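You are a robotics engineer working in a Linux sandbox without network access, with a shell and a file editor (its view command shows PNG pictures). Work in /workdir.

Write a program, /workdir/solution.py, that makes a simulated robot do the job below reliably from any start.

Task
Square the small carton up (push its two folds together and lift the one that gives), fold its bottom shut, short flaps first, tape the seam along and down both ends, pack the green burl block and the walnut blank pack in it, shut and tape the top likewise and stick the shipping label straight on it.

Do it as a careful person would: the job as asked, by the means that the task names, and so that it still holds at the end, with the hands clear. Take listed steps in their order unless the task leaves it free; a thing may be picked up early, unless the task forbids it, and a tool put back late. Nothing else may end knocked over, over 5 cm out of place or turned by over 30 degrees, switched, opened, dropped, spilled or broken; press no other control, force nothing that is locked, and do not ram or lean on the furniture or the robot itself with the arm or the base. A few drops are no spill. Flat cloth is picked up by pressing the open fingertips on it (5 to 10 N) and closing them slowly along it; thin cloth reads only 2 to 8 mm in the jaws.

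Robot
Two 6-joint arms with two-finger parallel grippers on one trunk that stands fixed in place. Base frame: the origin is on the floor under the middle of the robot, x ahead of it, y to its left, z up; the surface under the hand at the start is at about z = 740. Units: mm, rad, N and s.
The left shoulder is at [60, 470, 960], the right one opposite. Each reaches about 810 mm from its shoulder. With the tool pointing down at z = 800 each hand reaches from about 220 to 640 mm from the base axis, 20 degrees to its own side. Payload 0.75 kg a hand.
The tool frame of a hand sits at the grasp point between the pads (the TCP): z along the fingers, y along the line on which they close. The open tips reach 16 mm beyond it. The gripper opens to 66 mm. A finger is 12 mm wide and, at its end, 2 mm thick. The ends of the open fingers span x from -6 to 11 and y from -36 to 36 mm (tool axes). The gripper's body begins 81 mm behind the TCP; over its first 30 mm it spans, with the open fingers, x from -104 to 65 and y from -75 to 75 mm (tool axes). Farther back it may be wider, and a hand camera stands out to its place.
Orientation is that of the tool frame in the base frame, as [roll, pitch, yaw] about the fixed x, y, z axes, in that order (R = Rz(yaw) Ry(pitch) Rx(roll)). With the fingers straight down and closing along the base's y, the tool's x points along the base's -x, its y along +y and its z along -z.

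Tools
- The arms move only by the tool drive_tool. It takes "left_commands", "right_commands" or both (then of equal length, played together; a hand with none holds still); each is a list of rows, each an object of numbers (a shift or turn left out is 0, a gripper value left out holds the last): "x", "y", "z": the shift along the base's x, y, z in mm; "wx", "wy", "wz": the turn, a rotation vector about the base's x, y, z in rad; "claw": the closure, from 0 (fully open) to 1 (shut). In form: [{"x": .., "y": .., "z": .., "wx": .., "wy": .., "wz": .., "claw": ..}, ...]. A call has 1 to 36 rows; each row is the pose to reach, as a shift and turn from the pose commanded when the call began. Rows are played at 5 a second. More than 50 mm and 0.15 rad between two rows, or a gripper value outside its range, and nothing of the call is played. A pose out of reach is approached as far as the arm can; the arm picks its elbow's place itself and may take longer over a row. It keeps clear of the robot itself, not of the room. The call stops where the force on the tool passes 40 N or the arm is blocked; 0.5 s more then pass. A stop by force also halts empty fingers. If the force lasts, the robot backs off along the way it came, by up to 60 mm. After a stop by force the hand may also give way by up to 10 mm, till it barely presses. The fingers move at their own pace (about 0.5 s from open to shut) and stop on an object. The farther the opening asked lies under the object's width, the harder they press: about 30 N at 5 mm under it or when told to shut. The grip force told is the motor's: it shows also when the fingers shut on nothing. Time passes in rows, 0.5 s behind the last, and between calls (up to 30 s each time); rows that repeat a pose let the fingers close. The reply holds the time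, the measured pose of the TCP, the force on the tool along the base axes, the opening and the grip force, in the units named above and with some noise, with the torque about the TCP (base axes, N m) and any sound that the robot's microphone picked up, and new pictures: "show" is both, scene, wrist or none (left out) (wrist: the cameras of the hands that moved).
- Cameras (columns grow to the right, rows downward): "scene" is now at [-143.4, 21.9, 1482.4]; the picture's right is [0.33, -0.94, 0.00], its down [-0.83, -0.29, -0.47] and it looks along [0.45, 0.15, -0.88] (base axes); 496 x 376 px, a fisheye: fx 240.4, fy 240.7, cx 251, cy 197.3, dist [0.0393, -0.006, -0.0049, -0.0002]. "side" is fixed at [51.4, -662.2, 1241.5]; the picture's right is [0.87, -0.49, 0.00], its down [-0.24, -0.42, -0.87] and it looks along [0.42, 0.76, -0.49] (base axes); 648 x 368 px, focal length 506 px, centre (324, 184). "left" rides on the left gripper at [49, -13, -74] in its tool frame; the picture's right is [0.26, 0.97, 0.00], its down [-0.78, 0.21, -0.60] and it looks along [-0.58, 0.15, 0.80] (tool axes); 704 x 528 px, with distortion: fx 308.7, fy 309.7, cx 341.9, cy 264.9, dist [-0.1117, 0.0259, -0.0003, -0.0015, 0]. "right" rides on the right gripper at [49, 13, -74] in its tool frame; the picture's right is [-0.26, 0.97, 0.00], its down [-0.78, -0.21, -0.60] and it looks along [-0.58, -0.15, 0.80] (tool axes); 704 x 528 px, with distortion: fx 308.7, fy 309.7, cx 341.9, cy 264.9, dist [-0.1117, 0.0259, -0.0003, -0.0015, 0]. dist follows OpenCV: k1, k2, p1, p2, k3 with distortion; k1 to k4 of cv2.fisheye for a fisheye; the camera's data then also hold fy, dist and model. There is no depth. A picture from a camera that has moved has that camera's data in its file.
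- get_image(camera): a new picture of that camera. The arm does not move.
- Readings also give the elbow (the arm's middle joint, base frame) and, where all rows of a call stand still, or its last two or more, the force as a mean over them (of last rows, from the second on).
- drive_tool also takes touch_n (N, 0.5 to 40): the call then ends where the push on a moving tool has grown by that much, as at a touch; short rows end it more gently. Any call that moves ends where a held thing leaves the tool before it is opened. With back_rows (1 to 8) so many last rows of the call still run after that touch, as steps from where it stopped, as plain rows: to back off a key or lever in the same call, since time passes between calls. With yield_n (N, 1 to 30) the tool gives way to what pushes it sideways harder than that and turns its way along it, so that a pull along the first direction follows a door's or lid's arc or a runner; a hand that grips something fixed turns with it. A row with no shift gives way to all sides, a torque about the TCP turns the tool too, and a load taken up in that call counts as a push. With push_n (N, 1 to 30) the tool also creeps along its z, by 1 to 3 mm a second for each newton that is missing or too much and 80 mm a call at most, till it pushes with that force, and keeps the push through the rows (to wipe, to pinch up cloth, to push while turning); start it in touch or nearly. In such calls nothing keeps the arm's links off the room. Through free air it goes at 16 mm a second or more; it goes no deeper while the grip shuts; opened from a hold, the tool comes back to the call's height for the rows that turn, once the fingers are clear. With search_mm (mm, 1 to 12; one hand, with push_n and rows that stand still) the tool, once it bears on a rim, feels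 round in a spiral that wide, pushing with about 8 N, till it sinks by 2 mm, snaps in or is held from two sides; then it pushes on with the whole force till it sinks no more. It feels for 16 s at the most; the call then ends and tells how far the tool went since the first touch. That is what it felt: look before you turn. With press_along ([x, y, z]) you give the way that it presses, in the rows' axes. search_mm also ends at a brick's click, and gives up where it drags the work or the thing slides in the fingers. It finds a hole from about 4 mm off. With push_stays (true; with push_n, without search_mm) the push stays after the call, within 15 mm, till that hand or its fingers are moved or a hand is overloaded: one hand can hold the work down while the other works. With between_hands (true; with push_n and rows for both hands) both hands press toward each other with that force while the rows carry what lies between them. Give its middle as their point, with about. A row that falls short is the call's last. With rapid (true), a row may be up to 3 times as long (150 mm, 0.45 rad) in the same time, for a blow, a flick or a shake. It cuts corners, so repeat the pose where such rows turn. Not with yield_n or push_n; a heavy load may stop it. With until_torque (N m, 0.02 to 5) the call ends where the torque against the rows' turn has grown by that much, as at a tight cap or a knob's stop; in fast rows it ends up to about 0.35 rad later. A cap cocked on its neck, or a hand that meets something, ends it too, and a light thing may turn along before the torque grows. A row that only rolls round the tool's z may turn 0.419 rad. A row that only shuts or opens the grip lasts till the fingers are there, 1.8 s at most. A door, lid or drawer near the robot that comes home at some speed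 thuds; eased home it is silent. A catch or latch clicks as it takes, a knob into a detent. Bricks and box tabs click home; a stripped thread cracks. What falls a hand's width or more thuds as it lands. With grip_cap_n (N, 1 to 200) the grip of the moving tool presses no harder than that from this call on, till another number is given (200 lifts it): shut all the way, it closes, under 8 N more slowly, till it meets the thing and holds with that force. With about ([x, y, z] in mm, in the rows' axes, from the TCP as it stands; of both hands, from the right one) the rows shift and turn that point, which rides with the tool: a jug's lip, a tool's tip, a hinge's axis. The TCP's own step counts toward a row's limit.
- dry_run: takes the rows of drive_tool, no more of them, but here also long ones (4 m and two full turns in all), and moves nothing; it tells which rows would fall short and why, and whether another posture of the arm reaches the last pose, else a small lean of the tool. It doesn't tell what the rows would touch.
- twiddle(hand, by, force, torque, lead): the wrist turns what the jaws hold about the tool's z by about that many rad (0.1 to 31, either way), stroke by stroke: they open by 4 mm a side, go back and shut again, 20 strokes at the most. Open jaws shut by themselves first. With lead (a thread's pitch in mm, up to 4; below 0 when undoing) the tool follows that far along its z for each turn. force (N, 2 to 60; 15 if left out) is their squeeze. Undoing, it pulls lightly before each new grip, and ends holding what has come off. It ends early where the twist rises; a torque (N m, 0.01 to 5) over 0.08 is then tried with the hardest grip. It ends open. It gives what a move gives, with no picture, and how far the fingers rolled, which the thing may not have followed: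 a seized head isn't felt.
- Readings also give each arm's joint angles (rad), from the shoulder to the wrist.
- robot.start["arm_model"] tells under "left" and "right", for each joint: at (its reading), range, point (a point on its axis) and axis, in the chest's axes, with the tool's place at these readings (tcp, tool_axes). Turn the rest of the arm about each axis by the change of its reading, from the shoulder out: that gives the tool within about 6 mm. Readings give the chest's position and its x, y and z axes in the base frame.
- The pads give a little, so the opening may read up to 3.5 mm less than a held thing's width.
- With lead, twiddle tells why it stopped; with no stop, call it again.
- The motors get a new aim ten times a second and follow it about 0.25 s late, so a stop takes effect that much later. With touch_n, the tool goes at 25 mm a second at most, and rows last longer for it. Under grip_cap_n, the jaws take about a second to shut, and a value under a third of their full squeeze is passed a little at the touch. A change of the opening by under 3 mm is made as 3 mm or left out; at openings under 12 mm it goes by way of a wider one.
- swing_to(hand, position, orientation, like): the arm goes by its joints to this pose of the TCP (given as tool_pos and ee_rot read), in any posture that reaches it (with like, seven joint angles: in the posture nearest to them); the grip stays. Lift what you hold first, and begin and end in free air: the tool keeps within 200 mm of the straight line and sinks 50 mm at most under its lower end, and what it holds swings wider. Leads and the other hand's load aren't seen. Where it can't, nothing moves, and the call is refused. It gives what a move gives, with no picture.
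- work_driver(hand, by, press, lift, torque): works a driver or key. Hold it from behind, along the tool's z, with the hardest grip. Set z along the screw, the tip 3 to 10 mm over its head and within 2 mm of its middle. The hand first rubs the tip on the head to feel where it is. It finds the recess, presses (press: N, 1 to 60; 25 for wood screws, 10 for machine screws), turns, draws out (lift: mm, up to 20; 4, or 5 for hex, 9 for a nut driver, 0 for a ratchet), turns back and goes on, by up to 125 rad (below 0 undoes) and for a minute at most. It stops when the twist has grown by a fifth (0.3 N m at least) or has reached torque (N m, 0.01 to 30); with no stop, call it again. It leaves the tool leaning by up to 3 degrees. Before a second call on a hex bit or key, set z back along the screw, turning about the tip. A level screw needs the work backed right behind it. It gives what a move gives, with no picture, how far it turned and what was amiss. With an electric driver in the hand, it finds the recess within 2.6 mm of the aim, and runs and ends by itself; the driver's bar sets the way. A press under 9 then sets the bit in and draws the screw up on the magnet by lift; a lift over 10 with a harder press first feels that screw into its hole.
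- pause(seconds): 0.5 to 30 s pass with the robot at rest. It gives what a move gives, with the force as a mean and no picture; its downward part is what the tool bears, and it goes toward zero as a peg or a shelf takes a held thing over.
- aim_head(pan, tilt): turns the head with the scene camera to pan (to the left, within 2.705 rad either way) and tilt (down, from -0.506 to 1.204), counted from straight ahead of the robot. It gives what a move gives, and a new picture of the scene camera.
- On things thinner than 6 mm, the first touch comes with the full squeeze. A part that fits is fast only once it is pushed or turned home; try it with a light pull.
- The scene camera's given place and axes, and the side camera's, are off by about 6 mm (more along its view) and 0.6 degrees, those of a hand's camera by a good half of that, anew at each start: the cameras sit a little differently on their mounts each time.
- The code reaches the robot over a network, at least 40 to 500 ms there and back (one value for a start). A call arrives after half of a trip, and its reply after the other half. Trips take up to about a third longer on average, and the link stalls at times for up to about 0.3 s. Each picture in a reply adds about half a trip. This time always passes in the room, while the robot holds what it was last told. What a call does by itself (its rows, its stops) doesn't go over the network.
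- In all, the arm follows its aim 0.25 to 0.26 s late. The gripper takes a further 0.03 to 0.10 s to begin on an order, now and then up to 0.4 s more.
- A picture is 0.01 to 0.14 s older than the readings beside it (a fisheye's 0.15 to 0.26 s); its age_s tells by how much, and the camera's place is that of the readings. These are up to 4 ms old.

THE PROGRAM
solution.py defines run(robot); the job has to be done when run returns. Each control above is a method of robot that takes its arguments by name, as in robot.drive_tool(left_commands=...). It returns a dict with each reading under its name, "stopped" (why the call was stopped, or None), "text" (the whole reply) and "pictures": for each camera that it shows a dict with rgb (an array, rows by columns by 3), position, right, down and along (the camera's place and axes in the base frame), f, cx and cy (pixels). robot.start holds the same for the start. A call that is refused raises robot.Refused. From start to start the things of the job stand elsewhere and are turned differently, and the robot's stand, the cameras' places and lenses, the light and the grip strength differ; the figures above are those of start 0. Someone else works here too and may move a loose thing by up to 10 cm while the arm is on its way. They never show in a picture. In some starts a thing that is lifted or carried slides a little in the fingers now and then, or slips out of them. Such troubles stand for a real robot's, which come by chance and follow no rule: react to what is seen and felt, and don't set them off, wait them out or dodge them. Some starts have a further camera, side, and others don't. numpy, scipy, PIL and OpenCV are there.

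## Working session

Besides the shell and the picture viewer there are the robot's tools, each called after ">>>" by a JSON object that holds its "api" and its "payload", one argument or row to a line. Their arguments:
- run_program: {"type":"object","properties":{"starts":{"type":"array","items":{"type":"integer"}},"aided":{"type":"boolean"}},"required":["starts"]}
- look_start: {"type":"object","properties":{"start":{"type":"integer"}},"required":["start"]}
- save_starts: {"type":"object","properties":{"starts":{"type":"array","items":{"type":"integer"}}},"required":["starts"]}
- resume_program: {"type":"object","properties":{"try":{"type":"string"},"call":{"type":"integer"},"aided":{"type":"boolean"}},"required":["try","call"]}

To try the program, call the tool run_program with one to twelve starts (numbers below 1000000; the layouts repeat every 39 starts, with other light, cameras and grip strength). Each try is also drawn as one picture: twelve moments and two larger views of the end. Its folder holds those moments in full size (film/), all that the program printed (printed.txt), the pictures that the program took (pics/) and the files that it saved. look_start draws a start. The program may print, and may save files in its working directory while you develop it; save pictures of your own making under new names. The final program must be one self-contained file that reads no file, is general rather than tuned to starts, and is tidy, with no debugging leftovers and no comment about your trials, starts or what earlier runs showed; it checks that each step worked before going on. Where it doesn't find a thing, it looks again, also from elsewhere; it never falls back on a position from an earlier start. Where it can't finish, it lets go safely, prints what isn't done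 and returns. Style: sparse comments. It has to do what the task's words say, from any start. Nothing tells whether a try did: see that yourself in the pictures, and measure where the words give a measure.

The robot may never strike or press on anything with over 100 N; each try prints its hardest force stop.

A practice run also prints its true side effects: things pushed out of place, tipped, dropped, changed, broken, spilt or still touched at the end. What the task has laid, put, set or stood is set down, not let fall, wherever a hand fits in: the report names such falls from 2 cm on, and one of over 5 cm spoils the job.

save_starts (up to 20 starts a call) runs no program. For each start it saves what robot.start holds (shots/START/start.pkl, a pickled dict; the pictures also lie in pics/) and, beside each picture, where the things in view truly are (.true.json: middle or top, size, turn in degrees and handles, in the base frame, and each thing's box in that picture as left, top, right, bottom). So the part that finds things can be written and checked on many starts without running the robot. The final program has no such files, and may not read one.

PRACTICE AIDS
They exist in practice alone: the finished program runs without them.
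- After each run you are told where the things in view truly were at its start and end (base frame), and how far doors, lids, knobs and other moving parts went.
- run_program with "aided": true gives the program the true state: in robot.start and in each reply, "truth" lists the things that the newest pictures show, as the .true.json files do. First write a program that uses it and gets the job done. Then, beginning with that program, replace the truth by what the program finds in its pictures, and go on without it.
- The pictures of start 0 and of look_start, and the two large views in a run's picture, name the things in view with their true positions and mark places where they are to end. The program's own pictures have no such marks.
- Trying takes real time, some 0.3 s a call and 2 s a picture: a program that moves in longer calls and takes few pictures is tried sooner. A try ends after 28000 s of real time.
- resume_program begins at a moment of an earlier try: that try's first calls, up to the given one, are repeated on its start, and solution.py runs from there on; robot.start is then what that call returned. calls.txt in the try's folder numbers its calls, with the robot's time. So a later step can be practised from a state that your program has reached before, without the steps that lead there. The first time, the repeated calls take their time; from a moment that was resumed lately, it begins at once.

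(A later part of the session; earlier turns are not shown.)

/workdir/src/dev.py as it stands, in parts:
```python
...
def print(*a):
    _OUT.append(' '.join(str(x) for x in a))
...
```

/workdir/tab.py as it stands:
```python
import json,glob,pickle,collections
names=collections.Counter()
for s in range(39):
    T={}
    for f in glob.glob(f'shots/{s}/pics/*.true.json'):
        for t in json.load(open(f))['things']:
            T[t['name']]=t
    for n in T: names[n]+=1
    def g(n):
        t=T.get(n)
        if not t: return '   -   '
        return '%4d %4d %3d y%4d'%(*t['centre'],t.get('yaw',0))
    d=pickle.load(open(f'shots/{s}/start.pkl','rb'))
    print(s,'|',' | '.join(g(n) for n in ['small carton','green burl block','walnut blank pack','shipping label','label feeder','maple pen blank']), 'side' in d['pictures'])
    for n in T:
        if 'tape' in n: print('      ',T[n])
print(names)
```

```bash
cd /workdir && cat src/a_core.py src/b_robot.py src/dev.py
```

```text
import math

import cv2
import numpy as np
from scipy import ndimage
from scipy.optimize import least_squares
from scipy.spatial.transform import Rotation

X, Y, Z = np.eye(3)
DOWN = np.diag([-1.0, 1.0, -1.0])


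class Failed(Exception):
    pass


def vec(*a):
    return np.array(a, float)


def unit(v):
    return np.asarray(v, float) / np.linalg.norm(v)


def rot(axis, deg):
    return Rotation.from_rotvec(unit(axis) * math.radians(deg)).as_matrix()


def rotvec(R):
    return Rotation.from_matrix(R).as_rotvec()


def from_rotvec(w):
    return Rotation.from_rotvec(w).as_matrix()


def pose(p=(0, 0, 0), R=np.eye(3)):
    T = np.eye(4)
    T[:3, :3], T[:3, 3] = R, p
    return T


def inv(T):
    return pose(-T[:3, :3].T @ T[:3, 3], T[:3, :3].T)


def apply(T, p):
    return np.asarray(p, float) @ T[:3, :3].T + T[:3, 3]


def shifted(T, d):
    return pose(T[:3, 3] + d, T[:3, :3])


def blend(A, B, s):
    w = rotvec(B[:3, :3] @ A[:3, :3].T)
    return pose(A[:3, 3] + s * (B[:3, 3] - A[:3, 3]), from_rotvec(s * w) @ A[:3, :3])


def gap(A, B):
    return np.linalg.norm(B[:3, 3] - A[:3, 3]), np.linalg.norm(rotvec(B[:3, :3] @ A[:3, :3].T))


def aim(z, x):
    """Tool axes with the fingers along z and the camera's side as near to x as can be."""
    z = unit(z)
    y = unit(np.cross(z, x))
    return np.column_stack([np.cross(y, z), y, z])


def ry(a):
    c, s = math.cos(a), math.sin(a)
    return np.array([[c, 0, s], [0, 1, 0], [-s, 0, c]])


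def rz(a):
    c, s = math.cos(a), math.sin(a)
    return np.array([[c, -s, 0], [s, c, 0], [0, 0, 1]])


UPPER, CRANK, FORE, HAND = 305.9, 0.196, 300.0, 199.8
Q_LOW = vec(-3.05, -1.81, 0.035, -3.05, -1.83, -3.05)
Q_HIGH = vec(3.05, 1.22, 3.10, 3.05, 2.19, 3.05)
SIGN = {"left": -1, "right": 1}


def shoulder(side):
    return vec(60, -470 * SIGN[side], 960)


def forward(side, q, joints=False):
    s = SIGN[side]
    R = rz(s * q[0])
    elbow = shoulder(side) + R @ ry(q[1] + CRANK) @ Z * UPPER
    R = R @ ry(q[1] + q[2])
    wrist = elbow + R[:, 2] * FORE
    R = R @ rz(s * q[3]) @ ry(q[4]) @ rz(s * q[5])
    T = pose(wrist + R[:, 2] * HAND, R)
    return (T, elbow, wrist) if joints else T


def inverse(side, T):
    """The joint sets, elbow up, that put the tool at T, whatever the joints' ranges."""
    s = SIGN[side]
    w = T[:3, 3] - T[:3, 2] * HAND - shoulder(side)
    c = (w @ w - UPPER ** 2 - FORE ** 2) / (2 * UPPER * FORE)
    if abs(c) >= 1:
        return []
    bend = math.acos(c)
    waist = math.atan2(w[1], w[0])
    q1 = math.atan2(math.hypot(w[0], w[1]), w[2]) - math.atan2(FORE * math.sin(bend), UPPER + FORE * c) - CRANK
    q2 = bend + CRANK
    M = (rz(waist) @ ry(q1 + q2)).T @ T[:3, :3]
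    out = []
    for k in (1, -1):
        q3 = math.atan2(k * M[1, 2], k * M[0, 2])
        q5 = math.atan2(k * M[2, 1], -k * M[2, 0])
        out.append(vec(s * waist, q1, q2, s * q3, k * math.acos(np.clip(M[2, 2], -1, 1)), s * q5))
    return out


def nearest(side, T, q):
    """The joints that follow on from q when the tool goes to T."""
    sets = inverse(side, T)
    for p in sets:
        p[[3, 5]] = q[[3, 5]] + (p[[3, 5]] - q[[3, 5]] + math.pi) % (2 * math.pi) - math.pi
    return min(sets, key=lambda p: np.abs(p - q).sum()) if sets else None


def margin(q):
    return min((q - Q_LOW).min(), (Q_HIGH - q).min(), q[2] - CRANK - 0.15)


class Camera:
    def __init__(self, picture, T=None):
        self.rgb = picture["rgb"]
        self.T = pose(picture["position"], np.column_stack([picture[k] for k in ("right", "down", "along")]))
        u, _, vt = np.linalg.svd(self.T[:3, :3])
        self.T[:3, :3] = u @ vt
        if T is not None:
            self.T = T
        self.K = np.array([[picture["f"], 0, picture["cx"]], [0, picture.get("fy", picture["f"]), picture["cy"]], [0, 0, 1.0]])
        self.fisheye = picture.get("model") == "fisheye"
        self.dist = np.array(picture.get("dist", np.zeros(5)), float)

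    def pixels(self, p):
        """Pixels of points given in the camera's own frame."""
        z = np.maximum(p[..., 2], 1e-3)
        x, y = p[..., 0] / z, p[..., 1] / z
        r2 = x * x + y * y
        d = self.dist
        if self.fisheye:
            r = np.sqrt(r2) + 1e-9
            t = np.arctan(r)
            k = t * (1 + d[0] * t ** 2 + d[1] * t ** 4 + d[2] * t ** 6 + d[3] * t ** 8) / r
            u, v = x * k, y * k
        else:
            m = np.minimum(r2, 3.0)
            k = 1 + d[0] * m + d[1] * m ** 2 + d[4] * m ** 3
            u = x * k + 2 * d[2] * x * y + d[3] * (m + 2 * np.minimum(x * x, 3))
            v = y * k + d[2] * (m + 2 * np.minimum(y * y, 3)) + 2 * d[3] * x * y
        return np.stack([self.K[0, 0] * u + self.K[0, 2], self.K[1, 1] * v + self.K[1, 2]], -1)

    def project(self, p):
        return self.pixels(apply(inv(self.T), p))

    def rays(self, px):
        px = np.asarray(px, float).reshape(-1, 1, 2)
        if self.fisheye:
            n = cv2.fisheye.undistortPoints(px, self.K, self.dist)
        else:
            n = cv2.undistortPointsIter(px, self.K, self.dist, None, None, (cv2.TERM_CRITERIA_COUNT, 20, 0))
        d = np.column_stack([n.reshape(-1, 2), np.ones(len(px))]) @ self.T[:3, :3].T
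        return d / np.linalg.norm(d, axis=1, keepdims=True)

    def on_plane(self, px, point, normal=Z):
        d, o = self.rays(px), self.T[:3, 3]
        return o + d * (((point - o) @ normal) / (d @ normal))[:, None]


STIFFNESS = vec(90, 207, 225, 75, 140, 18)
SAG = vec(0, 10, 10.5, 0, 0, 0) / 1000
PLAY = vec(4.5, 6.5, 7, 5, 3.5, 4) / 1000
NO_FORCE = np.zeros(3)


def row(base, T, claw):
    d = T[:3, 3] - base[:3, 3]
    w = rotvec(T[:3, :3] @ base[:3, :3].T)
    out = dict(zip(("x", "y", "z", "wx", "wy", "wz"), map(float, (*d, *w))))
    if claw is not None:
        out["claw"] = float(claw)
    return out


def along_path(poses, p):
    """The pose on a path that lies nearest to the point p."""
    best = []
    for A, B in zip(poses, poses[1:]):
        d = B[:3, 3] - A[:3, 3]
        best.append(blend(A, B, np.clip((p - A[:3, 3]) @ d / max(d @ d, 1e-9), 0, 1)))
    return min(best, key=lambda T: np.linalg.norm(T[:3, 3] - p))


class Arm:
    """goal is where the tool is meant to be; cmd is what the soft joints are told so that it gets there."""

    def __init__(self, rig, side):
        self.rig, self.side = rig, side
        self.cmd = self.goal = self.read
        self.effort, self.weight, self.trend = NO_FORCE, 0.0, np.zeros(6)

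    @property
    def read(self):
        r = self.rig.last
        return pose(r[self.side + "_tool_pos"], Rotation.from_euler("xyz", r[self.side + "_ee_rot"]).as_matrix())

    @property
    def q(self):
        return np.delete(np.array(self.rig.last[self.side + "_joint angles"], float), 2)

    @property
    def opening(self):
        return self.rig.last[self.side + "_finger_gap"]

    @property
    def force(self):
        return np.array(self.rig.last[self.side + "_contact_force"], float)

    def command(self, q, effort, trend):
        load = effort + Z * self.weight
        p = forward(self.side, q)[:3, 3]
        torque = vec(*((forward(self.side, q + d)[:3, 3] - p) @ load * 10 for d in np.eye(6) * 1e-4)) if load.any() else 0
        return forward(self.side, q - SAG + PLAY * trend + torque / STIFFNESS)

    def commands(self, steps):
        q, out = nearest(self.side, self.goal, self.q), []
        q = self.q if q is None else q
        for T, effort in steps:
            new = nearest(self.side, T, q)
            if new is None or margin(new) < -0.05:
                raise Failed(f"the {self.side} hand can't reach {T[:3, 3].round()}")
            self.trend, q = np.clip(self.trend + (new - q) / 0.004, -1, 1), new
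            out.append(self.command(q, effort, self.trend))
        return out


class Rig:
    def __init__(self, robot):
        self.robot, self.last = robot, robot.start
        self.left, self.right = Arm(self, "left"), Arm(self, "right")

    def call(self, name, **args):
        reply = getattr(self.robot, name)(**args)
        if "left_tool_pos" in reply:
            self.last = reply
        return reply

    def play(self, commands, gaps, **options):
        """Send lists of commanded poses of equal length; returns why it was stopped, or None."""
        arms = list(commands)
        rows = {a: [] for a in arms}
        for i in range(len(commands[arms[0]])):
            at = {a: rows[a][-1] if rows[a] else a.cmd for a in arms}
            n = max(1, *(math.ceil(max(d / 49, w / 0.147)) for d, w in (gap(at[a], commands[a][i]) for a in arms)))
            for a in arms:
                rows[a] += [blend(at[a], commands[a][i], (k + 1) / n) for k in range(n)]
        total = len(rows[arms[0]])
        size = math.ceil(total / math.ceil(total / 36))
        claws = {a: 1 - g / 66 for a, g in gaps.items() if g is not None}
        for i in range(0, total, size):
            lists = {a.side + "_commands": [row(a.cmd, T, claws.get(a)) for T in rows[a][i:i + size]] for a in arms}
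            reply = self.call("drive_tool", **lists, **options)
            stop = reply["stopped"] or ""
            for a in arms:
                played = [a.cmd] + rows[a][i:i + size]
                if "row's line" in stop:
                    a.cmd = along_path(played, a.read[:3, 3])
                elif stop or any(key.startswith(a.side + " hand") and "reach" in key for key in reply):
                    a.cmd = a.read
                else:
                    a.cmd = played[-1]
            if stop:
                return stop

    def drive(self, paths, gaps={}, efforts={}, speed=150.0, spin=0.6, hold=0, **options):
        """Take the tools through lists of poses while they exert forces (one for all poses, or one for each)."""
        arms = list(paths)
        steps = {a: [] for a in arms}
        at = {a: (a.goal, a.effort) for a in arms}
        for i in range(len(paths[arms[0]])):
            to = {a: (paths[a][i], np.broadcast_to(efforts.get(a, NO_FORCE), (len(paths[a]), 3))[i]) for a in arms}
            n = 1
            for a in arms:
                d, w = gap(at[a][0], to[a][0])
                ramp = np.linalg.norm(to[a][1] - at[a][1]) / 4
                n = max(n, math.ceil(max(d / min(speed / 5, 40), w / min(spin / 5, 0.125), ramp) - 1e-6))
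            for a in arms:
                steps[a] += [(blend(at[a][0], to[a][0], s), at[a][1] + s * (to[a][1] - at[a][1])) for s in np.arange(1, n + 1) / n]
            at = to
        commands = {a: a.commands(steps[a] + steps[a][-1:] * hold) for a in arms}
        stop = self.play(commands, gaps, **options)
        for a in arms:
            a.goal, a.effort = (a.read, NO_FORCE) if stop else at[a]
        return stop

    def push(self, paths, gaps={}, efforts={}, **options):
        """Like drive, for fingers that only push: losing touch is no reason to stop."""
        for _ in range(4):
            stop = self.drive(paths, gaps, efforts, **options)
            if not stop or "left the tool" not in stop:
                return stop
            paths = {a: p[-1:] for a, p in paths.items()}
            efforts = {a: np.reshape(f, (-1, 3))[-1] for a, f in efforts.items()}

    def go(self, arm, *poses, opening=None, effort=NO_FORCE, **options):
        return self.drive({arm: list(poses) or [arm.goal]}, {arm: opening}, {arm: effort}, **options)

    def swing(self, arm, T, like=None):
        q = nearest(arm.side, T, arm.q if like is None else like)
        if q is None:
            raise Failed(f"the {arm.side} hand can't reach {T[:3, 3].round()}")
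        arm.trend = np.clip((q - arm.q) / 0.004, -1, 1)
        cmd = arm.command(q, NO_FORCE, arm.trend)
        reply = self.call("swing_to", hand=arm.side, position=[float(a) for a in cmd[:3, 3]],
                          orientation=[float(a) for a in Rotation.from_matrix(cmd[:3, :3]).as_euler("xyz")],
                          like=[float(a) for a in np.insert(q, 2, 0)])
        arm.cmd, arm.goal = (arm.read, arm.read) if reply["stopped"] else (cmd, T)
        arm.effort = NO_FORCE
        return reply["stopped"]

    def picture(self, name):
        return self.robot.get_image(camera=name)["pictures"][name]

import pickle, json
np.set_printoptions(precision=1, suppress=True, linewidth=200)
LOG = []
import builtins
_OUT = []
def print(*a):
    _OUT.append(' '.join(str(x) for x in a))
SEEN = {}
def tstr(r):
    out = []
    for t in r.get('truth', []):
        n = t['name']
        if n.startswith('small carton ') and 'now' in t:
            if t['now'] not in (0, 178): out.append('%s=%.1f' % (''.join(w[0] for w in n.split()[2:]) if 'back' not in n else 'K' + ''.join(w[0] for w in n.split()[3:]), t['now']))
        elif n in ('small carton', 'red tape gun', 'shipping label') or 'tape' in n:
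            if n != 'small carton' and SEEN.get(n) == (t['centre'], t['yaw'], t['tilt']): continue
            SEEN[n] = (t['centre'], t['yaw'], t['tilt'])
            out.append('%s%s y%d t%d;' % (n.split()[-1], [int(a) for a in t['centre']], t['yaw'], t['tilt']))
    return ' '.join(sorted(out))
class Spy:
    def __init__(self, robot):
        self.r, self.start, self.Refused, self.n = robot, robot.start, robot.Refused, 0
        self.truth = {t['name']: t for t in robot.start.get('truth', [])}
        self.fresh = robot.start
        self.last = robot.start
    def __getattr__(self, name):
        f = getattr(self.r, name)
        def g(**a):
            r = f(**a)
            self.n += 1
            self.fresh = r
            if 'left_tool_pos' in r: self.last = r
            for t in r.get('truth', []): self.truth[t['name']] = t
            LOG.append(dict(n=self.n, name=name, args=a, reply={k: v for k, v in r.items() if k != 'pictures'},
                            pics={c: {k: v for k, v in p.items() if k != 'rgb'} for c, p in r.get('pictures', {}).items()}))
            if r.get('stopped'): print('  [%d] STOPPED %s' % (self.n, r['stopped'][:95]))
            for k in r:
                if 'sound' in k or 'heard' in k or 'short' in k: print('  [%d] %s: %s' % (self.n, k, r[k]))
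            return r
        return g
def state(rig, tag=''):
    s = '[%d t=%.0f] %s' % (rig.robot.n, rig.last['time_s'], tag)
    for a in (rig.left, rig.right):
        s += ' | %s p%s e%s F%s g%.0f' % (a.side[0].upper(), a.read[:3, 3].round().astype(int), (a.read[:3, 3] - a.goal[:3, 3]).round().astype(int), a.force.round().astype(int), a.opening)
    print(s)
def snap(rig, tag='', cams=('side',)):
    for c in cams: rig.picture(c)
    state(rig, tag)
    print('      ', tstr(rig.robot.fresh))
def run(robot):
    rig = Rig(Spy(robot))
    try:
        experiment(rig)
    except Exception:
        import traceback
        print(traceback.format_exc()[-700:])
    finally:
        open('out.txt', 'w').write('\n'.join(_OUT) + '\n')
        pickle.dump(LOG, open('log.pkl', 'wb'))

CAM0 = {'right': pose([49, 13, -74], np.column_stack([[-0.26, 0.97, 0], [-0.78, -0.21, -0.60], [-0.58, -0.15, 0.80]])),
       'left': pose([49, -13, -74], np.column_stack([[0.26, 0.97, 0], [-0.78, 0.21, -0.60], [-0.58, 0.15, 0.80]]))}
for _T in CAM0.values():
    _u, _, _vt = np.linalg.svd(_T[:3, :3]); _T[:3, :3] = _u @ _vt
def dev_view(side, target, d, dist, up=None, off=22):
    """tool pose so that the camera looks at target from direction d (target above the fingers in the picture)"""
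    d = unit(d)
    best = None
    for roll in ([0] if up is not None else range(0, 360, 15)):
        C = pose(np.array(target) + d * dist, aim(-d, np.cross(up if up is not None else Z + 0.01 * X, d)) @ rot(Z, roll) @ rot(X, -off))
        T = C @ inv(CAM0[side])
        for q in inverse(side, T)[:1]:
            low = min(apply(T, [[x, y, z] for x in (-104, 65) for y in (-75, 75) for z in (-81, -111)] + [[0, 36, 16], [0, -36, 16]])[:, 2])
            sc = min(margin(q), 0.3) - 0.1 * abs(q[3]) - 0.03 * abs(q[5]) + min(low - 800, 0) / 100
            if best is None or sc > best[0]: best = (sc, T, q, low)
    return best
def flat_frame(rig):
    t = rig.robot.truth['small carton']
    return pose([t['centre'][0], t['centre'][1], 740], rot(Z, t['yaw'] + 90))
def theta(rig):
    rig.picture('scene')
    for t in rig.robot.fresh.get('truth', []):
        if t['name'] == 'small carton left wall': return t['now']
        if t['name'] == 'small carton back wall': return 180 - t['now']
    return -1
def sync(rig, arm, d=(0, 0, 0)):
    rig.swing(arm, shifted(arm.read, d), like=arm.q)
```

```bash
cd /workdir && cat ex/f1.py ex/f4.py ex/f8.py && python3 tab.py | head -50 && python3 -c "
import json
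print(json.dumps(json.load(open('shots/0/pics/000_scene.true.json')) ,indent=0)[:6000])" ; ls shots/0 shots/0/pics
```

```text
def theta(rig):
    rig.picture('scene')
    for t in rig.robot.fresh.get('truth', []):
        if t['name'] == 'small carton left wall': return t['now']
        if t['name'] == 'small carton back wall': return 180 - t['now']
    return -1
def experiment(rig):
    L, R = rig.left, rig.right
    rig.call('aim_head', pan=-0.1, tilt=0.95)
    tl, tr, gl, gr = 25, 25, 4, 17
    C = flat_frame(rig)
    RL = rot(X, -tl) @ DOWN
    RR = rot(X, tr) @ DOWN
    ol, orr = vec(0, -gl / 2 - 2, 16), vec(0, gr / 2 + 2, 16)
    def lp(y, z): return C @ pose(vec(0, y, z) - RL @ ol, RL)
    def rp(y, z): return C @ pose(vec(0, y, z) - RR @ orr, RR)
    rig.drive({L: [lp(120, 80)], R: [rp(-275, 80)]}, {L: 1 - gl / 66, R: 1 - gr / 66})
    rig.drive({L: [lp(120, 14)], R: [rp(-275, 20)]}, speed=80)
    rig.go(L, shifted(L.cmd, [0, 0, -25]), touch_n=3)
    rig.go(R, shifted(R.cmd, [0, 0, -25]), touch_n=3)
    ey = C[:3, 1]
    L0, R0 = L.cmd, R.cmd
    rig.drive({L: [shifted(L0, -ey * 14), shifted(L0, -ey * 36 + Z * 6)], R: [shifted(R0, ey * 17), shifted(R0, ey * 47 + Z * 9)]}, speed=40)
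    snap(rig, 'press', ('scene',))
    for k in range(8):
        rig.go(R, shifted(R.cmd, Z * 9 + ey * (1 + k * 0.5)), speed=20)
        th = theta(rig); snap(rig, 'lift%d' % k, ('scene',))
        if th > 8: break
    def arc(a, pre):
        a = math.radians(a)
        y, z = -110 - 150 * math.cos(a), 3.6 + 150 * math.sin(a)
        d = unit(vec(110 - y, 3.6 - z))
        return rp(y + pre * d[0], z + pre * d[1] + 8)
    rig.drive({L: [shifted(L0, -ey * 20 + Z * 2)], R: [arc(max(th + 6, 20), 12)]}, speed=50); snap(rig, 'a20', ('scene',))
    rig.go(R, arc(35, 6), speed=60); snap(rig, 'a35', ('scene',))
    rig.go(R, arc(50, 4), speed=60); snap(rig, 'a50', ('scene', 'side'))
    rig.go(R, shifted(R.cmd, -ey * 20), speed=60); snap(rig, 'b20', ('scene',))
    rig.go(R, shifted(R.cmd, -ey * 30), speed=60); snap(rig, 'b50', ('scene',))
    rig.go(R, shifted(R.cmd, -ey * 30), speed=60); snap(rig, 'b80', ('scene', 'side'))
    rig.call('pause', seconds=10); snap(rig, 'later', ('scene',))
def experiment(rig):
    L, R = rig.left, rig.right
    rig.call('aim_head', pan=-0.2, tilt=0.95)
    tl, tr, gl, gr = 25, 25, 4, 17
    C = flat_frame(rig); ey = C[:3, 1]
    ol, orr = vec(0, -gl / 2 - 2, 16), vec(0, gr / 2 + 2, 16)
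    def lp(y, z, t=25): Rm = rot(X, -t) @ DOWN; return C @ pose(vec(0, y, z) - Rm @ ol, Rm)
    def rp(y, z, t=25, o=orr): Rm = rot(X, t) @ DOWN; return C @ pose(vec(0, y, z) - Rm @ o, Rm)
    rig.drive({L: [lp(120, 80, 42)], R: [rp(-275, 80)]}, {L: 1 - gl / 66, R: 1 - gr / 66})
    rig.drive({L: [lp(120, 14, 42)], R: [rp(-275, 20)]}, speed=80)
    rig.go(L, shifted(L.cmd, [0, 0, -25]), touch_n=3)
    rig.go(R, shifted(R.cmd, [0, 0, -25]), touch_n=3)
    L0, R0 = L.cmd, R.cmd
    snap(rig, 'down', ('side', 'scene'))
    rig.push({L: [shifted(L0, -ey * 14), shifted(L0, -ey * 36 + Z * 6)], R: [shifted(R0, ey * 17), shifted(R0, ey * 47 + Z * 9)]}, speed=40)
    snap(rig, 'press', ('scene',))
    for k in range(6):
        rig.push({R: [shifted(R.cmd, Z * 10 + ey * (1 + k * 0.5))]}, speed=20)
        th = theta(rig); print(k, th, end='') if 0 else None
        if th > 12: break
    snap(rig, 'lift%d' % k, ('scene',))
    rig.push({L: [shifted(L0, -ey * 18 + Z * 2)], R: [shifted(R.read, -ey * 5)]}, speed=50)
    rig.push({R: [shifted(R.cmd, -ey * 30)]}, speed=50); snap(rig, 'rel', ('scene',))
    C = flat_frame(rig); ey = C[:3, 1]
    def fork(y, z): return rp(y, z, 40, vec(0, -6, 8))
    def arc(a, pre, up=10):
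        a = math.radians(a)
        y, z = -110 - 150 * math.cos(a), 3.6 + 150 * math.sin(a)
        d = unit(vec(110 - y, 3.6 - z))
        return fork(y + pre * d[0], z + pre * d[1] + up)
    rig.go(R, fork(-290, 50), claw=1 - 30 / 66)
    rig.push({R: [arc(11, 0, 6), arc(11, 25, 6), arc(20, 25), arc(30, 22), arc(45, 18)]}, speed=60); snap(rig, 'a45', ('scene',))
    for a in (60, 75, 90, 98):
        rig.push({R: [arc(a, 15)]}, speed=60); snap(rig, 'a%d' % a, ('scene', 'side') if a == 98 else ('scene',))
    def wall(a, r):
        a = math.radians(a)
        return fork(-110 - r * math.cos(a) + 10, 3.6 + r * math.sin(a))
    rig.push({R: [wall(95, 138)]}, speed=40); snap(rig, 'press', ('scene',))
    rig.push({L: [shifted(L.cmd, ey * 30 + Z * 3)]}, speed=60); snap(rig, 'Lback', ('scene',))
    rig.push({L: [shifted(L.cmd, ey * 20 + Z * 60), shifted(L.cmd, ey * 170 + Z * 150)]}, speed=120); snap(rig, 'Lout', ('scene',))
    for a in (110, 125, 140):
        rig.push({R: [wall(a - 8, 138), wall(a, 138)]}, speed=60); snap(rig, 'a%d' % a, ('scene', 'side') if a in (140,) else ('scene',))
    for a in (125, 110, 95):
        rig.push({R: [wall(a, 165)]}, speed=60); snap(rig, 'back%d' % a, ('scene',))
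    rig.push({R: [shifted(R.cmd, -ey * 60 + Z * 60)]}, speed=60); snap(rig, 'off', ('scene',))
    rig.call('pause', seconds=20); snap(rig, 'later', ('scene', 'side'))
def info(rig):
    rig.picture('scene')
    T = rig.robot.truth
    return '%.1f/t%d' % (theta0(rig), T['small carton']['tilt'])
def theta0(rig):
    for t in rig.robot.fresh.get('truth', []):
        if t['name'] in ('small carton left wall', 'small carton right wall'): return t['now']
        if t['name'] == 'small carton back wall': return 180 - t['now']
    return -1
TRIALS = [(25, 10, 28, 50), (31, 10, 28, 50), (25, 4, 28, 50), (22, 14, 28, 50), (36, 0, 28, 50), (28, 8, 20, 50), (28, 8, 28, 0)]
def experiment(rig):
    L, R = rig.left, rig.right
    rig.call('aim_head', pan=-0.2, tilt=0.95)
    first = True
    for tl, tr, F, g in TRIALS:
        rig.picture('scene')
        C = flat_frame(rig); ey = C[:3, 1]
        RL, RR = rot(X, -tl) @ rot(Z, 90) @ DOWN, rot(X, tr) @ rot(Z, -90) @ DOWN
        def lp(y, z): return C @ pose(vec(0, y, z) - RL @ vec(6, 0, 16), RL)
        def rp(y, z): return C @ pose(vec(0, y, z) - RR @ vec(6, 0, 16), RR)
        if first:
            rig.drive({L: [lp(150, 200)], R: [rp(-300, 200)]}); first = False
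        rig.drive({L: [lp(125, 50), lp(125, 14)], R: [rp(-278, 50), rp(-278, 14)]}, {L: g, R: g})
        rig.go(L, shifted(L.goal, -25 * Z), touch_n=3)
        rig.go(R, shifted(R.goal, -25 * Z), touch_n=3)
        rig.push({L: [L.goal], R: [R.goal]}, efforts={L: -8 * Z, R: -5 * Z})
        z0 = L.read[2, 3], R.read[2, 3]
        rig.push({L: [shifted(L.read, -ey * 15)], R: [shifted(R.read, ey * 18)]}, efforts={L: -8 * Z - 12 * ey, R: -3 * Z + 10 * ey}, speed=40)
        z1 = L.read[2, 3], R.read[2, 3]; f1 = L.force @ ey, R.force @ ey
        L0, R0 = L.read, R.read
        hs = [0, 0, 5, 10, 16, 22, 26]
        Fs = [F] * 6 + [11]
        rig.push({L: [L0] * 7, R: [shifted(R0, Z * h) for h in hs]}, efforts={L: [-ey * f - 8 * Z for f in Fs], R: [ey * f for f in Fs]}, speed=12)
        out = 'L%d R%d F%d g%d: z0 %.0f %.0f f1 %.0f %.0f | dz %.1f %.1f FL%s FR%s ' % (tl, tr, F, g, *z0, *f1, L.read[2, 3] - z0[0], R.read[2, 3] - z0[1], L.force.round().astype(int), R.force.round().astype(int)) + info(rig)
        rig.push({L: [L.goal], R: [shifted(R0, Z * 2)]}, efforts={L: -ey * 3, R: ey * 3}, speed=40)
        rig.push({L: [shifted(L.read, ey * 20)], R: [shifted(R.read, -ey * 25)]}, speed=60)
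        rig.push({L: [shifted(L.goal, Z * 40)], R: [shifted(R.goal, Z * 40)]})
        out += ' rest ' + info(rig)
        if rig.robot.truth['small carton']['tilt'] > 0: print(out, 'STUCK'); return
        if abs(L.read[:3, 3] - L.goal[:3, 3]).max() > 12 or abs(R.read[:3, 3] - R.goal[:3, 3]).max() > 12: print(out); state(rig, 'LOST'); return
        if theta0(rig) > 2.3:
            rig.go(R, rp(-200, 70), rp(-200, 35))
            rig.go(R, rp(-200, 5), touch_n=6); rig.go(R, rp(-200, 60)); out += ' flat ' + info(rig)
        print(out)
0 |  427   -8 742 y -70 |  359  233 757 y 102 |  454  294 751 y -75 |  547  231 815 y -90 |  573  231 777 y -90 |  397  415 785 y -90 True
1 |  395 -135 742 y -90 |  335   65 757 y  -4 |  363  146 751 y -14 |  505  140 815 y -90 |  531  140 777 y -90 |  347  405 785 y -90 True
2 |  420  -85 742 y -86 |  455  148 757 y  54 |  489  310 751 y-104 |  596  250 815 y -70 |  621  259 777 y -70 |  397  505 785 y -90 True
3 |  395 -135 742 y -90 |  372   79 757 y   9 |  317  241 751 y  10 |  505  140 815 y -90 |  531  140 777 y -90 |  347  315 785 y -90 True
4 |  470 -192 742 y -94 |  338   53 757 y -88 |  360  191 751 y 165 |  555  140 815 y -90 |  581  140 777 y -90 |  397  360 785 y -90 True
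5 |  495  -35 742 y -90 |  532  128 757 y -17 |  500  262 751 y  75 |  605  240 815 y -90 |  631  240 777 y -90 |  447  460 785 y -90 True
6 |    -    |  353   78 757 y-158 |  385  184 751 y  22 |  589  170 815 y -93 |    -    |  397  360 785 y -90 True
7 |  406 -130 742 y-115 |  342  103 757 y -26 |  395  255 751 y -49 |  547  206 815 y-115 |  570  195 777 y-115 |  347  410 785 y -90 True
8 |  445  -85 742 y -90 |  348  107 757 y 173 |  347  234 751 y  -1 |  555  190 815 y -90 |  581  190 777 y -90 |  397  455 785 y -90 True
9 |  465 -133 742 y-106 |  395  119 757 y -73 |  518  152 751 y -67 |  635  156 815 y -78 |    -    |  447  365 785 y -90 True
10 |  498 -180 742 y -91 |  393   25 757 y-106 |  283  101 751 y -95 |  546   31 815 y -62 |  569   43 777 y -62 |  347  355 785 y -90 True
11 |  423 -108 742 y -76 |  345  211 757 y-105 |  475  257 751 y-102 |  608   72 815 y-100 |    -    |  397  405 785 y -90 True
12 |  465  -68 742 y-110 |  364  123 757 y-167 |  335  215 751 y   4 |  505  190 815 y -90 |  531  190 777 y -90 |  347  365 785 y -90 True
13 |  438  -68 742 y -87 |  398  131 757 y -40 |  419  268 751 y  25 |  562  233 815 y-112 |    -    |  397  410 785 y -90 True
14 |  455  -50 742 y -66 |  326  163 757 y -74 |  487  288 751 y-105 |  575  227 815 y -88 |  601  228 777 y -88 |  397  460 785 y -90 True
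15 |  433  -90 742 y -91 |  418   87 757 y 180 |  356  288 751 y -13 |  511  251 815 y-114 |  535  240 777 y-114 |  397  415 785 y -90 True
16 |  518  -27 742 y -91 |  443  134 757 y -12 |  434  267 751 y-114 |  586  269 815 y -80 |  612  273 777 y -80 |  397  505 785 y -90 True
17 |  397 -158 742 y -63 |  365   34 757 y -16 |  421  212 751 y 162 |  556   78 815 y -92 |    -    |  397  315 785 y -90 True
18 |  420  -44 742 y -97 |  379  191 757 y  52 |  374  304 751 y 178 |  561  253 815 y-127 |  582  238 777 y-127 |  397  460 785 y -90 True
19 |  418 -161 742 y -90 |  367   51 757 y 137 |  401  192 751 y  69 |  561  112 815 y-110 |    -    |  397  315 785 y -90 True
20 |  322   -3 742 y -88 |  311  202 757 y 121 |  335  360 751 y  14 |  522  292 815 y -86 |  548  294 777 y -86 |  347  510 785 y -90 True
21 |  489  -68 742 y -92 |  350  142 757 y  14 |  345  288 751 y 140 |  514  223 815 y -88 |  540  224 777 y -88 |  397  505 785 y -90 True
22 |  474 -217 742 y-130 |  403   56 757 y -77 |  362  178 751 y-159 |  494   61 815 y -92 |  520   60 777 y -92 |  347  310 785 y -90 True
23 |  369  -76 742 y -73 |  478  152 757 y  83 |  354  194 751 y  53 |  575  149 815 y-106 |    -    |    -    True
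24 |  406  -51 742 y -52 |  365  160 757 y 169 |  410  302 751 y -39 |  554  204 815 y-118 |    -    |  397  415 785 y -90 True
25 |  374 -125 742 y -85 |  377   74 757 y-163 |  457  201 751 y -88 |  584  183 815 y-105 |    -    |  397  360 785 y -90 True
26 |  369 -158 742 y -76 |  462   43 757 y-179 |  380  227 751 y 158 |  519  173 815 y-100 |    -    |  347  315 785 y -90 True
27 |  442  -94 742 y-116 |  369  130 757 y-177 |  388  264 751 y -40 |  527  123 815 y -61 |  550  136 777 y -61 |  347  410 785 y -90 True
28 |  445 -135 742 y -90 |  410  249 757 y-176 |  385  165 751 y   4 |  555  140 815 y -90 |    -    |  397  405 785 y -90 True
29 |  403  -51 742 y -85 |  364  122 757 y-173 |  393  247 751 y -29 |  555  140 815 y -96 |    -    |  397  365 785 y -90 True
30 |  407 -281 742 y -82 |  350  -10 757 y -41 |  517  139 751 y-178 |  548  -20 815 y -88 |    -    |    -    True
31 |  397  -76 742 y -73 |  362  134 757 y   1 |  362  275 751 y  30 |  496  269 815 y -80 |  522  274 777 y -80 |  397  460 785 y -90 True
32 |  417  -20 742 y -84 |  390  190 757 y  -5 |  404  340 751 y  96 |  584  305 815 y-118 |  607  292 777 y-118 |  397  510 785 y -90 True
33 |  447 -105 742 y -76 |  422  104 757 y-149 |  370  255 751 y-141 |  552  172 815 y-102 |    -    |  347  410 785 y -90 True
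34 |  415 -138 742 y -77 |  321   84 757 y-152 |  351  203 751 y -30 |  606  128 815 y -85 |  632  130 777 y -85 |  347  410 785 y -90 True
35 |    -    |  396  -19 757 y  98 |  357  135 751 y   6 |  513    1 815 y-117 |    -    |  397  260 785 y -90 True
36 |  482  -85 742 y -98 |  354   90 757 y  72 |  302  256 751 y  79 |  547  172 815 y-103 |  572  166 777 y-103 |  347  455 785 y -90 True
37 |  464 -100 742 y-104 |  370  108 757 y  86 |  427  240 751 y -10 |  564  179 815 y -69 |  588  188 777 y -69 |  397  405 785 y -90 True
38 |  438  -95 742 y -91 |  416   75 757 y 170 |  405  297 751 y   5 |  505  190 815 y -90 |  531  190 777 y -90 |  347  455 785 y -90 True
Counter({'green burl block': 39, 'small carton inside': 39, 'walnut blank pack': 39, 'shipping label': 39, 'small carton front bottom flap': 39, 'small carton left bottom flap': 39, 'small carton left wall': 38, 'small carton': 37, 'small carton back bottom flap': 37, 'maple pen blank': 37, 'small carton back wall': 35, 'small carton left top flap': 29, 'blue sealing ring': 29, 'small carton front top flap': 25, 'label feeder': 24, 'small carton right bottom flap': 19, 'small carton back top flap': 16, 'small carton right wall': 8, 'push-in hose tail': 2, 'wide steel washer': 2, 'small carton right top flap': 2, 'fittings board': 1, 'carton leaflet': 1})
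{
"time_s": 0.0,
"things": [
{
"name": "small carton",
"centre": [
427.0,
-8.0,
742.0
],
"size": [
220.0,
101.0,
4.0
],
"yaw": -70.0,
"tilt": 0,
"foot_top_z": [
740.0,
743.0
]
},
{
"name": "green burl block",
"centre": [
359.0,
233.0,
757.0
],
"size": [
120.0,
45.0,
34.0
],
"yaw": 102.0,
"tilt": 0,
"foot_top_z": [
740.0,
774.0
],
"box": [
226,
152,
259,
170
]
},
{
"name": "small carton inside",
"top": [
385.0,
-23.0,
818.0
],
"size": [
208.0,
138.0
],
"yaw": -70.0
},
{
"name": "walnut blank pack",
"centre": [
454.0,
294.0,
751.0
],
"size": [
130.0,
44.0,
22.0
],
"yaw": -75.0,
"tilt": 0,
"foot_top_z": [
740.0,
762.0
],
"box": [
220,
134,
252,
148
]
},
{
"name": "shipping label",
"centre": [
547.0,
231.0,
815.0
],
"size": [
76.0,
114.0,
0.0
],
"yaw": -90.0,
"tilt": 0,
"foot_top_z": [
814.0,
816.0
],
"box": [
245,
106,
272,
130
]
},
{
"name": "small carton front bottom flap",
"centre": [
343.0,
-38.0,
742.0
],
"handles": [
[
303.0,
-15.0,
742.0
]
],
"moves": "turns",
"axis": [
-0.34,
0.94,
0.0
],
"pivot": [
379.0,
-25.0,
742.0
],
"now": 0.0,
"shut_open": [
90.0,
0.0
],
"box": [
281,
177,
340,
196
]
},
{
"name": "small carton left bottom flap",
"centre": [
335.0,
-4.0,
748.0
],
"handles": [
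[
315.0,
-37.0,
749.0
]
],
"moves": "turns",
"axis": [
0.34,
-0.94,
0.03
],
"pivot": [
371.0,
9.0,
748.0
],
"now": 0.0,
"shut_open": [
90.0,
0.0
],
"box": [
281,
175,
322,
195
]
},
{
"name": "small carton back bottom flap",
"centre": [
394.0,
-179.0,
751.0
],
"handles": [
[
378.0,
-223.0,
751.0
]
],
"moves": "turns",
"axis": [
0.34,
-0.94,
0.0
],
"pivot": [
430.0,
-166.0,
751.0
],
"now": 0.0,
"shut_open": [
90.0,
0.0
],
"box": [
321,
175,
376,
194
]
},
{
"name": "small carton left wall",
"centre": [
415.0,
25.0,
748.0
],
"moves": "turns",
"axis": [
-0.94,
-0.34,
0.0
],
"pivot": [
441.0,
-46.0,
749.0
],
"now": 2.0,
"shut_open": [
90.0,
0.0
],
"box": [
278,
155,
320,
178
]
},
{
"name": "small carton back wall",
"centre": [
478.0,
-149.0,
751.0
],
"moves": "turns",
"axis": [
-0.94,
-0.34,
0.0
],
"pivot": [
515.0,
-253.0,
749.0
],
"now": 178.0,
"shut_open": [
90.0,
0.0
],
"box": [
316,
154,
372,
177
]
},
{
"name": "small carton right bottom flap",
"centre": [
410.0,
-211.0,
744.0
],
"handles": [
[
374.0,
-199.0,
744.0
]
],
"moves": "turns",
"axis": [
-0.34,
0.94,
-0.03
],
"pivot": [
446.0,
-198.0,
744.0
],
"now": -0.0,
"shut_open": [
90.0,
0.0
]
},
{
"name": "maple pen blank",
"centre": [
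397.0,
415.0,
785.0
],
"size": [
20.0,
20.0,
80.0
],
"yaw": -90.0,
"tilt": 0,
"foot_top_z": [
745.0,
825.0
],
"box": [
197,
129,
207,
146
]
},
{
"name": "small carton right wall",
"centre": [
490.0,
-183.0,
744.0
],
"moves": "turns",
"axis": [
-0.94,
-0.34,
0.0
],
"pivot": [
464.0,
-112.0,
743.0
],
"now": 2.0,
"shut_open": [
90.0,
0.0
]
},
{
"name": "label feeder",
"centre": [
573.0,
231.0,
777.0
],
"size": [
120.0,
118.0,
75.0
],
"yaw": -90.0,
"tilt": 0,
"foot_top_z": [
740.0,
815.0
],
"box": [
242,
102,
278,
137
]
},
{
"name": "small carton left top flap",
"centre": [
495.0,
54.0,
748.0
],
"handles": [
[
523.0,
64.0,
748.0
]
],
"moves": "turns",
"axis": [
-0.34,
0.94,
-0.03
],
"pivot": [
459.0,
41.0,
748.0
],
"now": 0.0,
"shut_open": [
90.0,
0.0
],
"box": [
278,
140,
315,
157
]
},
{
"name": "small carton front top flap",
"centre": [
511.0,
22.0,
742.0
],
"handles": [
[
539.0,
32.0,
742.0
]
],
"moves": "turns",
"axis": [
0.34,
-0.94,
0.0
],
"pivot": [
475.0,
9.0,
742.0
],
"now": 0.0,
"shut_open": [
90.0,
0.0
]
}
]
}
shots/0:
pics
start.pkl

shots/0/pics:
000_left.json
000_left.png
000_left.true.json
000_right.json
000_right.png
000_right.true.json
000_scene.json
000_scene.png
000_scene.true.json
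000_side.json
000_side.png
000_side.true.json
```

View /workdir/start0/pics/000_side.png

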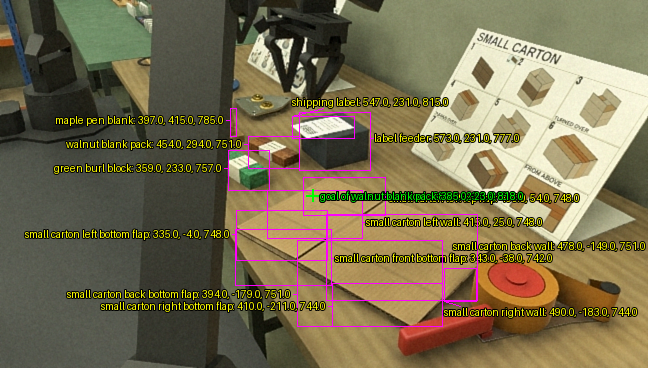

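```bash
cd /workdir && ls v runs && cat ex/e2.py ex/e3.py && python3 -c "
import json,glob
for s in (1,32):
  for f in glob.glob('shots/%d/pics/*.true.json'%s):
    for t in json.load(open(f))['things']:
      if 'gun' in t['name'] or 'tape' in t['name']: print(s,f[-18:],t)
"
```

```text
runs:
003_start6
004_start1
005_start1
006_start1
007_start1
008_start1
009_start1
010_start1
011_start20
012_start20
013_start20
014_start32
015_start32
016_start32
017_start32
018_start32
019_start32
020_start11
021_start11
022_start11
023_start11
024_start11
025_start11
026_start11

v:
a.png
b.png
m_left_0.png
m_left_12.png
m_left_24.png
m_left_36.png
m_right_0.png
m_right_12.png
m_right_24.png
m_right_36.png
m_scene_0.png
m_scene_12.png
m_scene_24.png
m_scene_36.png
m_side_0.png
m_side_12.png
m_side_24.png
m_side_36.png
def experiment(rig):
    L, R = rig.left, rig.right
    def view(a, target, d, dist, **k):
        b = dev_view(a.side, target, d, dist, **k)
        if b is None or b[3] < 765: print('no view', d); return
        try:
            rig.swing(a, b[1], like=b[2]); rig.picture(a.side); state(rig, str(d))
        except rig.robot.Refused as e: print(e)
    view(R, [700, -210, 860], (-1, 0, 0.8), 330, off=35)
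    view(R, [690, -150, 780], (-1, 0, 0.9), 190, off=25)
    rig.swing(R, pose([400, -400, 1000], DOWN))
    tip = vec(560, -540, 769)
    for d, dist in [((0, 0, 1), 190), ((-0.2, 0.5, 1), 170), ((0, 1, 0.9), 170), ((0.3, 0.7, 1), 170), ((-0.2, -0.6, 1), 180)]:
        view(R, tip, d, dist)
    view(R, [430, -543, 769], (0, 0, 1), 300, off=30)
    view(R, [370, -560, 769], (0, 1, 0.8), 220, off=30)
    rig.swing(R, pose([400, -200, 900], DOWN))
    view(L, [400, -200, 950], (0, 1, 0.05), 260, off=15)
    rig.swing(R, pose([400, -200, 900], rot(Z, 90) @ DOWN))
    rig.picture('left')
    rig.go(R, claw=1, hold=3)
    rig.picture('left')
    rig.swing(R, pose([400, -200, 900], rot(Z, 45) @ DOWN))
    rig.go(R, claw=0, hold=3)
    rig.picture('left')
def experiment(rig):
    L, R = rig.left, rig.right
    rig.call('aim_head', pan=-0.3, tilt=0.95)
    x = 395
    RL = rot(Z, -90) @ DOWN
    RL = rot(X, -15) @ RL
    RR = rot(X, 25) @ DOWN
    def rp(y, z, Rm=RR):   # lower fingertip at y, z
        return pose(vec(x, y, z) - Rm @ vec(0, -33, 16), Rm)
    rig.swing(R, rp(-410, 840))
    rig.go(L, pose([x, -5, 960], RL), pose([x, -5, 860], RL))
    rig.drive({L: [pose([x, -10, 765], RL)], R: [rp(-410, 750)]}, speed=80); snap(rig, 'down')
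    rig.go(L, shifted(L.cmd, [0, 0, -20]), touch_n=3); state(rig, 'Ltouch')
    rig.go(R, shifted(R.cmd, [0, 0, -20]), touch_n=3); state(rig, 'Rtouch')
    rig.go(L, shifted(L.cmd, [0, -8, 1]))
    snap(rig, 'ready', ('side', 'right', 'left'))
    rig.go(R, rp(-388, 744), speed=40); snap(rig, 'push', ('side', 'right'))
    for a in [5, 10, 20, 40, 60, 80, 90, 100]:
        r = 146
        y, z = -243 - r * math.cos(math.radians(a)), 742 + r * math.sin(math.radians(a))
        rig.go(R, rp(y, z - 6), speed=80); snap(rig, 'a%d' % a, ('side', 'right') if a in (20, 90) else ('side',))
    rig.go(R, shifted(R.cmd, [0, -60, 0]), speed=50); snap(rig, 'back')
    rig.go(R, shifted(R.cmd, [0, -30, 90]), speed=80); snap(rig, 'off')
    rig.call('pause', seconds=10); snap(rig, 'later')
```

```bash
cd /workdir && ls runs/005_start1/pics runs/006_start1/pics | grep png | tr '\n' ' '; cat mont.py; python3 - <<'E'
import pickle,glob
for f in sorted(glob.glob('runs/*/log.pkl')):
    L=pickle.load(open(f,'rb'))
    for e in L:
        for t in e['reply'].get('truth',[]):
            if 'gun' in t['name'] or 'tape' in t['name']:
                print(f,e['n'],t); break
        else: continue
        break
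E
```

```text
000_left.png 000_right.png 000_scene.png 000_side.png 001_scene.png 003_right.png 005_right.png 008_right.png 010_right.png 012_right.png 013_side.png 016_right.png 018_right.png 019_side.png 022_right.png 023_side.png 025_left.png 028_left.png 031_left.png 033_left.png 036_left.png 000_left.png 000_right.png 000_scene.png 000_side.png 002_right.png 004_right.png 008_right.png 010_right.png 013_right.png 015_right.png 017_right.png 020_right.png 022_right.png 026_left.png 028_left.png 030_left.png 034_left.png #!/usr/bin/env python3
"""mont.py out cols scale files...  (file may end in @x0,y0,x1,y1)"""
import sys,os
from PIL import Image, ImageDraw
def mont(out,cols,scale,files):
    ims=[]
    for f in files:
        crop=None
        if '@' in f: f,c=f.split('@'); crop=tuple(map(int,c.split(',')))
        im=Image.open(f).convert('RGB')
        if crop: im=im.crop(crop)
        im=im.resize((int(im.width*scale),int(im.height*scale)),Image.LANCZOS)
        ImageDraw.Draw(im).text((3,3),os.path.basename(f)[:-4],fill=(255,255,0))
        ims.append(im)
    W=max(i.width for i in ims);H=max(i.height for i in ims)
    rows=(len(ims)+cols-1)//cols
    M=Image.new('RGB',(W*cols,H*rows))
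    for i,im in enumerate(ims): M.paste(im,((i%cols)*W,(i//cols)*H))
    M.save(out)
if __name__=='__main__':
    mont(sys.argv[1],int(sys.argv[2]),float(sys.argv[3]),sys.argv[4:])
runs/005_start1/log.pkl 2 {'name': 'red tape gun', 'centre': [429.0, -543.0, 769.0], 'size': [307.0, 125.0, 58.0], 'yaw': 5.0, 'tilt': 0, 'foot_top_z': [740.0, 798.0], 'handles': [[337.0, -568.0, 769.0]]}
runs/008_start1/log.pkl 2 {'name': 'red tape gun', 'centre': [429.0, -543.0, 769.0], 'size': [307.0, 125.0, 58.0], 'yaw': 5.0, 'tilt': 0, 'foot_top_z': [740.0, 798.0], 'handles': [[337.0, -568.0, 769.0]]}
runs/009_start1/log.pkl 3 {'name': 'red tape gun', 'centre': [429.0, -543.0, 769.0], 'size': [307.0, 125.0, 58.0], 'yaw': 5.0, 'tilt': 0, 'foot_top_z': [740.0, 798.0], 'handles': [[337.0, -568.0, 769.0]]}
runs/010_start1/log.pkl 3 {'name': 'red tape gun', 'centre': [429.0, -543.0, 769.0], 'size': [307.0, 125.0, 58.0], 'yaw': 5.0, 'tilt': 0, 'foot_top_z': [740.0, 798.0], 'handles': [[337.0, -568.0, 769.0]]}
runs/011_start20/log.pkl 3 {'name': 'red tape gun', 'centre': [460.0, -364.0, 769.0], 'size': [307.0, 125.0, 58.0], 'yaw': 19.0, 'tilt': 0, 'foot_top_z': [740.0, 798.0], 'handles': [[378.0, -411.0, 769.0]]}
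runs/012_start20/log.pkl 3 {'name': 'red tape gun', 'centre': [460.0, -364.0, 769.0], 'size': [307.0, 125.0, 58.0], 'yaw': 19.0, 'tilt': 0, 'foot_top_z': [740.0, 798.0], 'handles': [[378.0, -411.0, 769.0]]}
runs/013_start20/log.pkl 3 {'name': 'red tape gun', 'centre': [460.0, -364.0, 769.0], 'size': [307.0, 125.0, 58.0], 'yaw': 19.0, 'tilt': 0, 'foot_top_z': [740.0, 798.0], 'handles': [[378.0, -411.0, 769.0]]}
runs/014_start32/log.pkl 3 {'name': 'red tape gun', 'centre': [506.0, -391.0, 769.0], 'size': [307.0, 125.0, 58.0], 'yaw': 30.0, 'tilt': 0, 'foot_top_z': [740.0, 798.0], 'handles': [[434.0, -453.0, 769.0]]}
runs/015_start32/log.pkl 3 {'name': 'red tape gun', 'centre': [506.0, -391.0, 769.0], 'size': [307.0, 125.0, 58.0], 'yaw': 30.0, 'tilt': 0, 'foot_top_z': [740.0, 798.0], 'handles': [[434.0, -453.0, 769.0]]}
runs/016_start32/log.pkl 3 {'name': 'red tape gun', 'centre': [506.0, -391.0, 769.0], 'size': [307.0, 125.0, 58.0], 'yaw': 30.0, 'tilt': 0, 'foot_top_z': [740.0, 798.0], 'handles': [[434.0, -453.0, 769.0]]}
runs/017_start32/log.pkl 2 {'name': 'red tape gun', 'centre': [506.0, -391.0, 769.0], 'size': [307.0, 125.0, 58.0], 'yaw': 30.0, 'tilt': 0, 'foot_top_z': [740.0, 798.0], 'handles': [[434.0, -453.0, 769.0]]}
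runs/018_start32/log.pkl 1 {'name': 'red tape gun', 'centre': [506.0, -391.0, 769.0], 'size': [307.0, 125.0, 58.0], 'yaw': 30.0, 'tilt': 0, 'foot_top_z': [740.0, 798.0], 'handles': [[434.0, -453.0, 769.0]]}
runs/020_start11/log.pkl 2 {'name': 'red tape gun', 'centre': [533.0, -515.0, 769.0], 'size': [307.0, 125.0, 58.0], 'yaw': -6.0, 'tilt': 0, 'foot_top_z': [740.0, 798.0], 'handles': [[438.0, -522.0, 769.0]]}
runs/021_start11/log.pkl 21 {'name': 'red tape gun', 'centre': [533.0, -515.0, 769.0], 'size': [307.0, 125.0, 58.0], 'yaw': -6.0, 'tilt': 0, 'foot_top_z': [740.0, 798.0], 'handles': [[438.0, -522.0, 769.0]]}
runs/022_start11/log.pkl 3 {'name': 'red tape gun', 'centre': [533.0, -515.0, 769.0], 'size': [307.0, 125.0, 58.0], 'yaw': -6.0, 'tilt': 0, 'foot_top_z': [740.0, 798.0], 'handles': [[438.0, -522.0, 769.0]]}
runs/023_start11/log.pkl 3 {'name': 'red tape gun', 'centre': [533.0, -515.0, 769.0], 'size': [307.0, 125.0, 58.0], 'yaw': -6.0, 'tilt': 0, 'foot_top_z': [740.0, 798.0], 'handles': [[438.0, -522.0, 769.0]]}
runs/024_start11/log.pkl 3 {'name': 'red tape gun', 'centre': [533.0, -515.0, 769.0], 'size': [307.0, 125.0, 58.0], 'yaw': -6.0, 'tilt': 0, 'foot_top_z': [740.0, 798.0], 'handles': [[438.0, -522.0, 769.0]]}
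runs/025_start11/log.pkl 3 {'name': 'red tape gun', 'centre': [533.0, -515.0, 769.0], 'size': [307.0, 125.0, 58.0], 'yaw': -6.0, 'tilt': 0, 'foot_top_z': [740.0, 798.0], 'handles': [[438.0, -522.0, 769.0]]}
runs/026_start11/log.pkl 3 {'name': 'red tape gun', 'centre': [533.0, -515.0, 769.0], 'size': [307.0, 125.0, 58.0], 'yaw': -6.0, 'tilt': 0, 'foot_top_z': [740.0, 798.0], 'handles': [[438.0, -522.0, 769.0]]}
```

```bash
cd /workdir && P=runs/006_start1/pics && python3 mont.py v/a.png 2 1 $P/002_right.png $P/008_right.png $P/013_right.png $P/020_right.png $P/022_right.png $P/030_left.png
```

```text
(no output)
```

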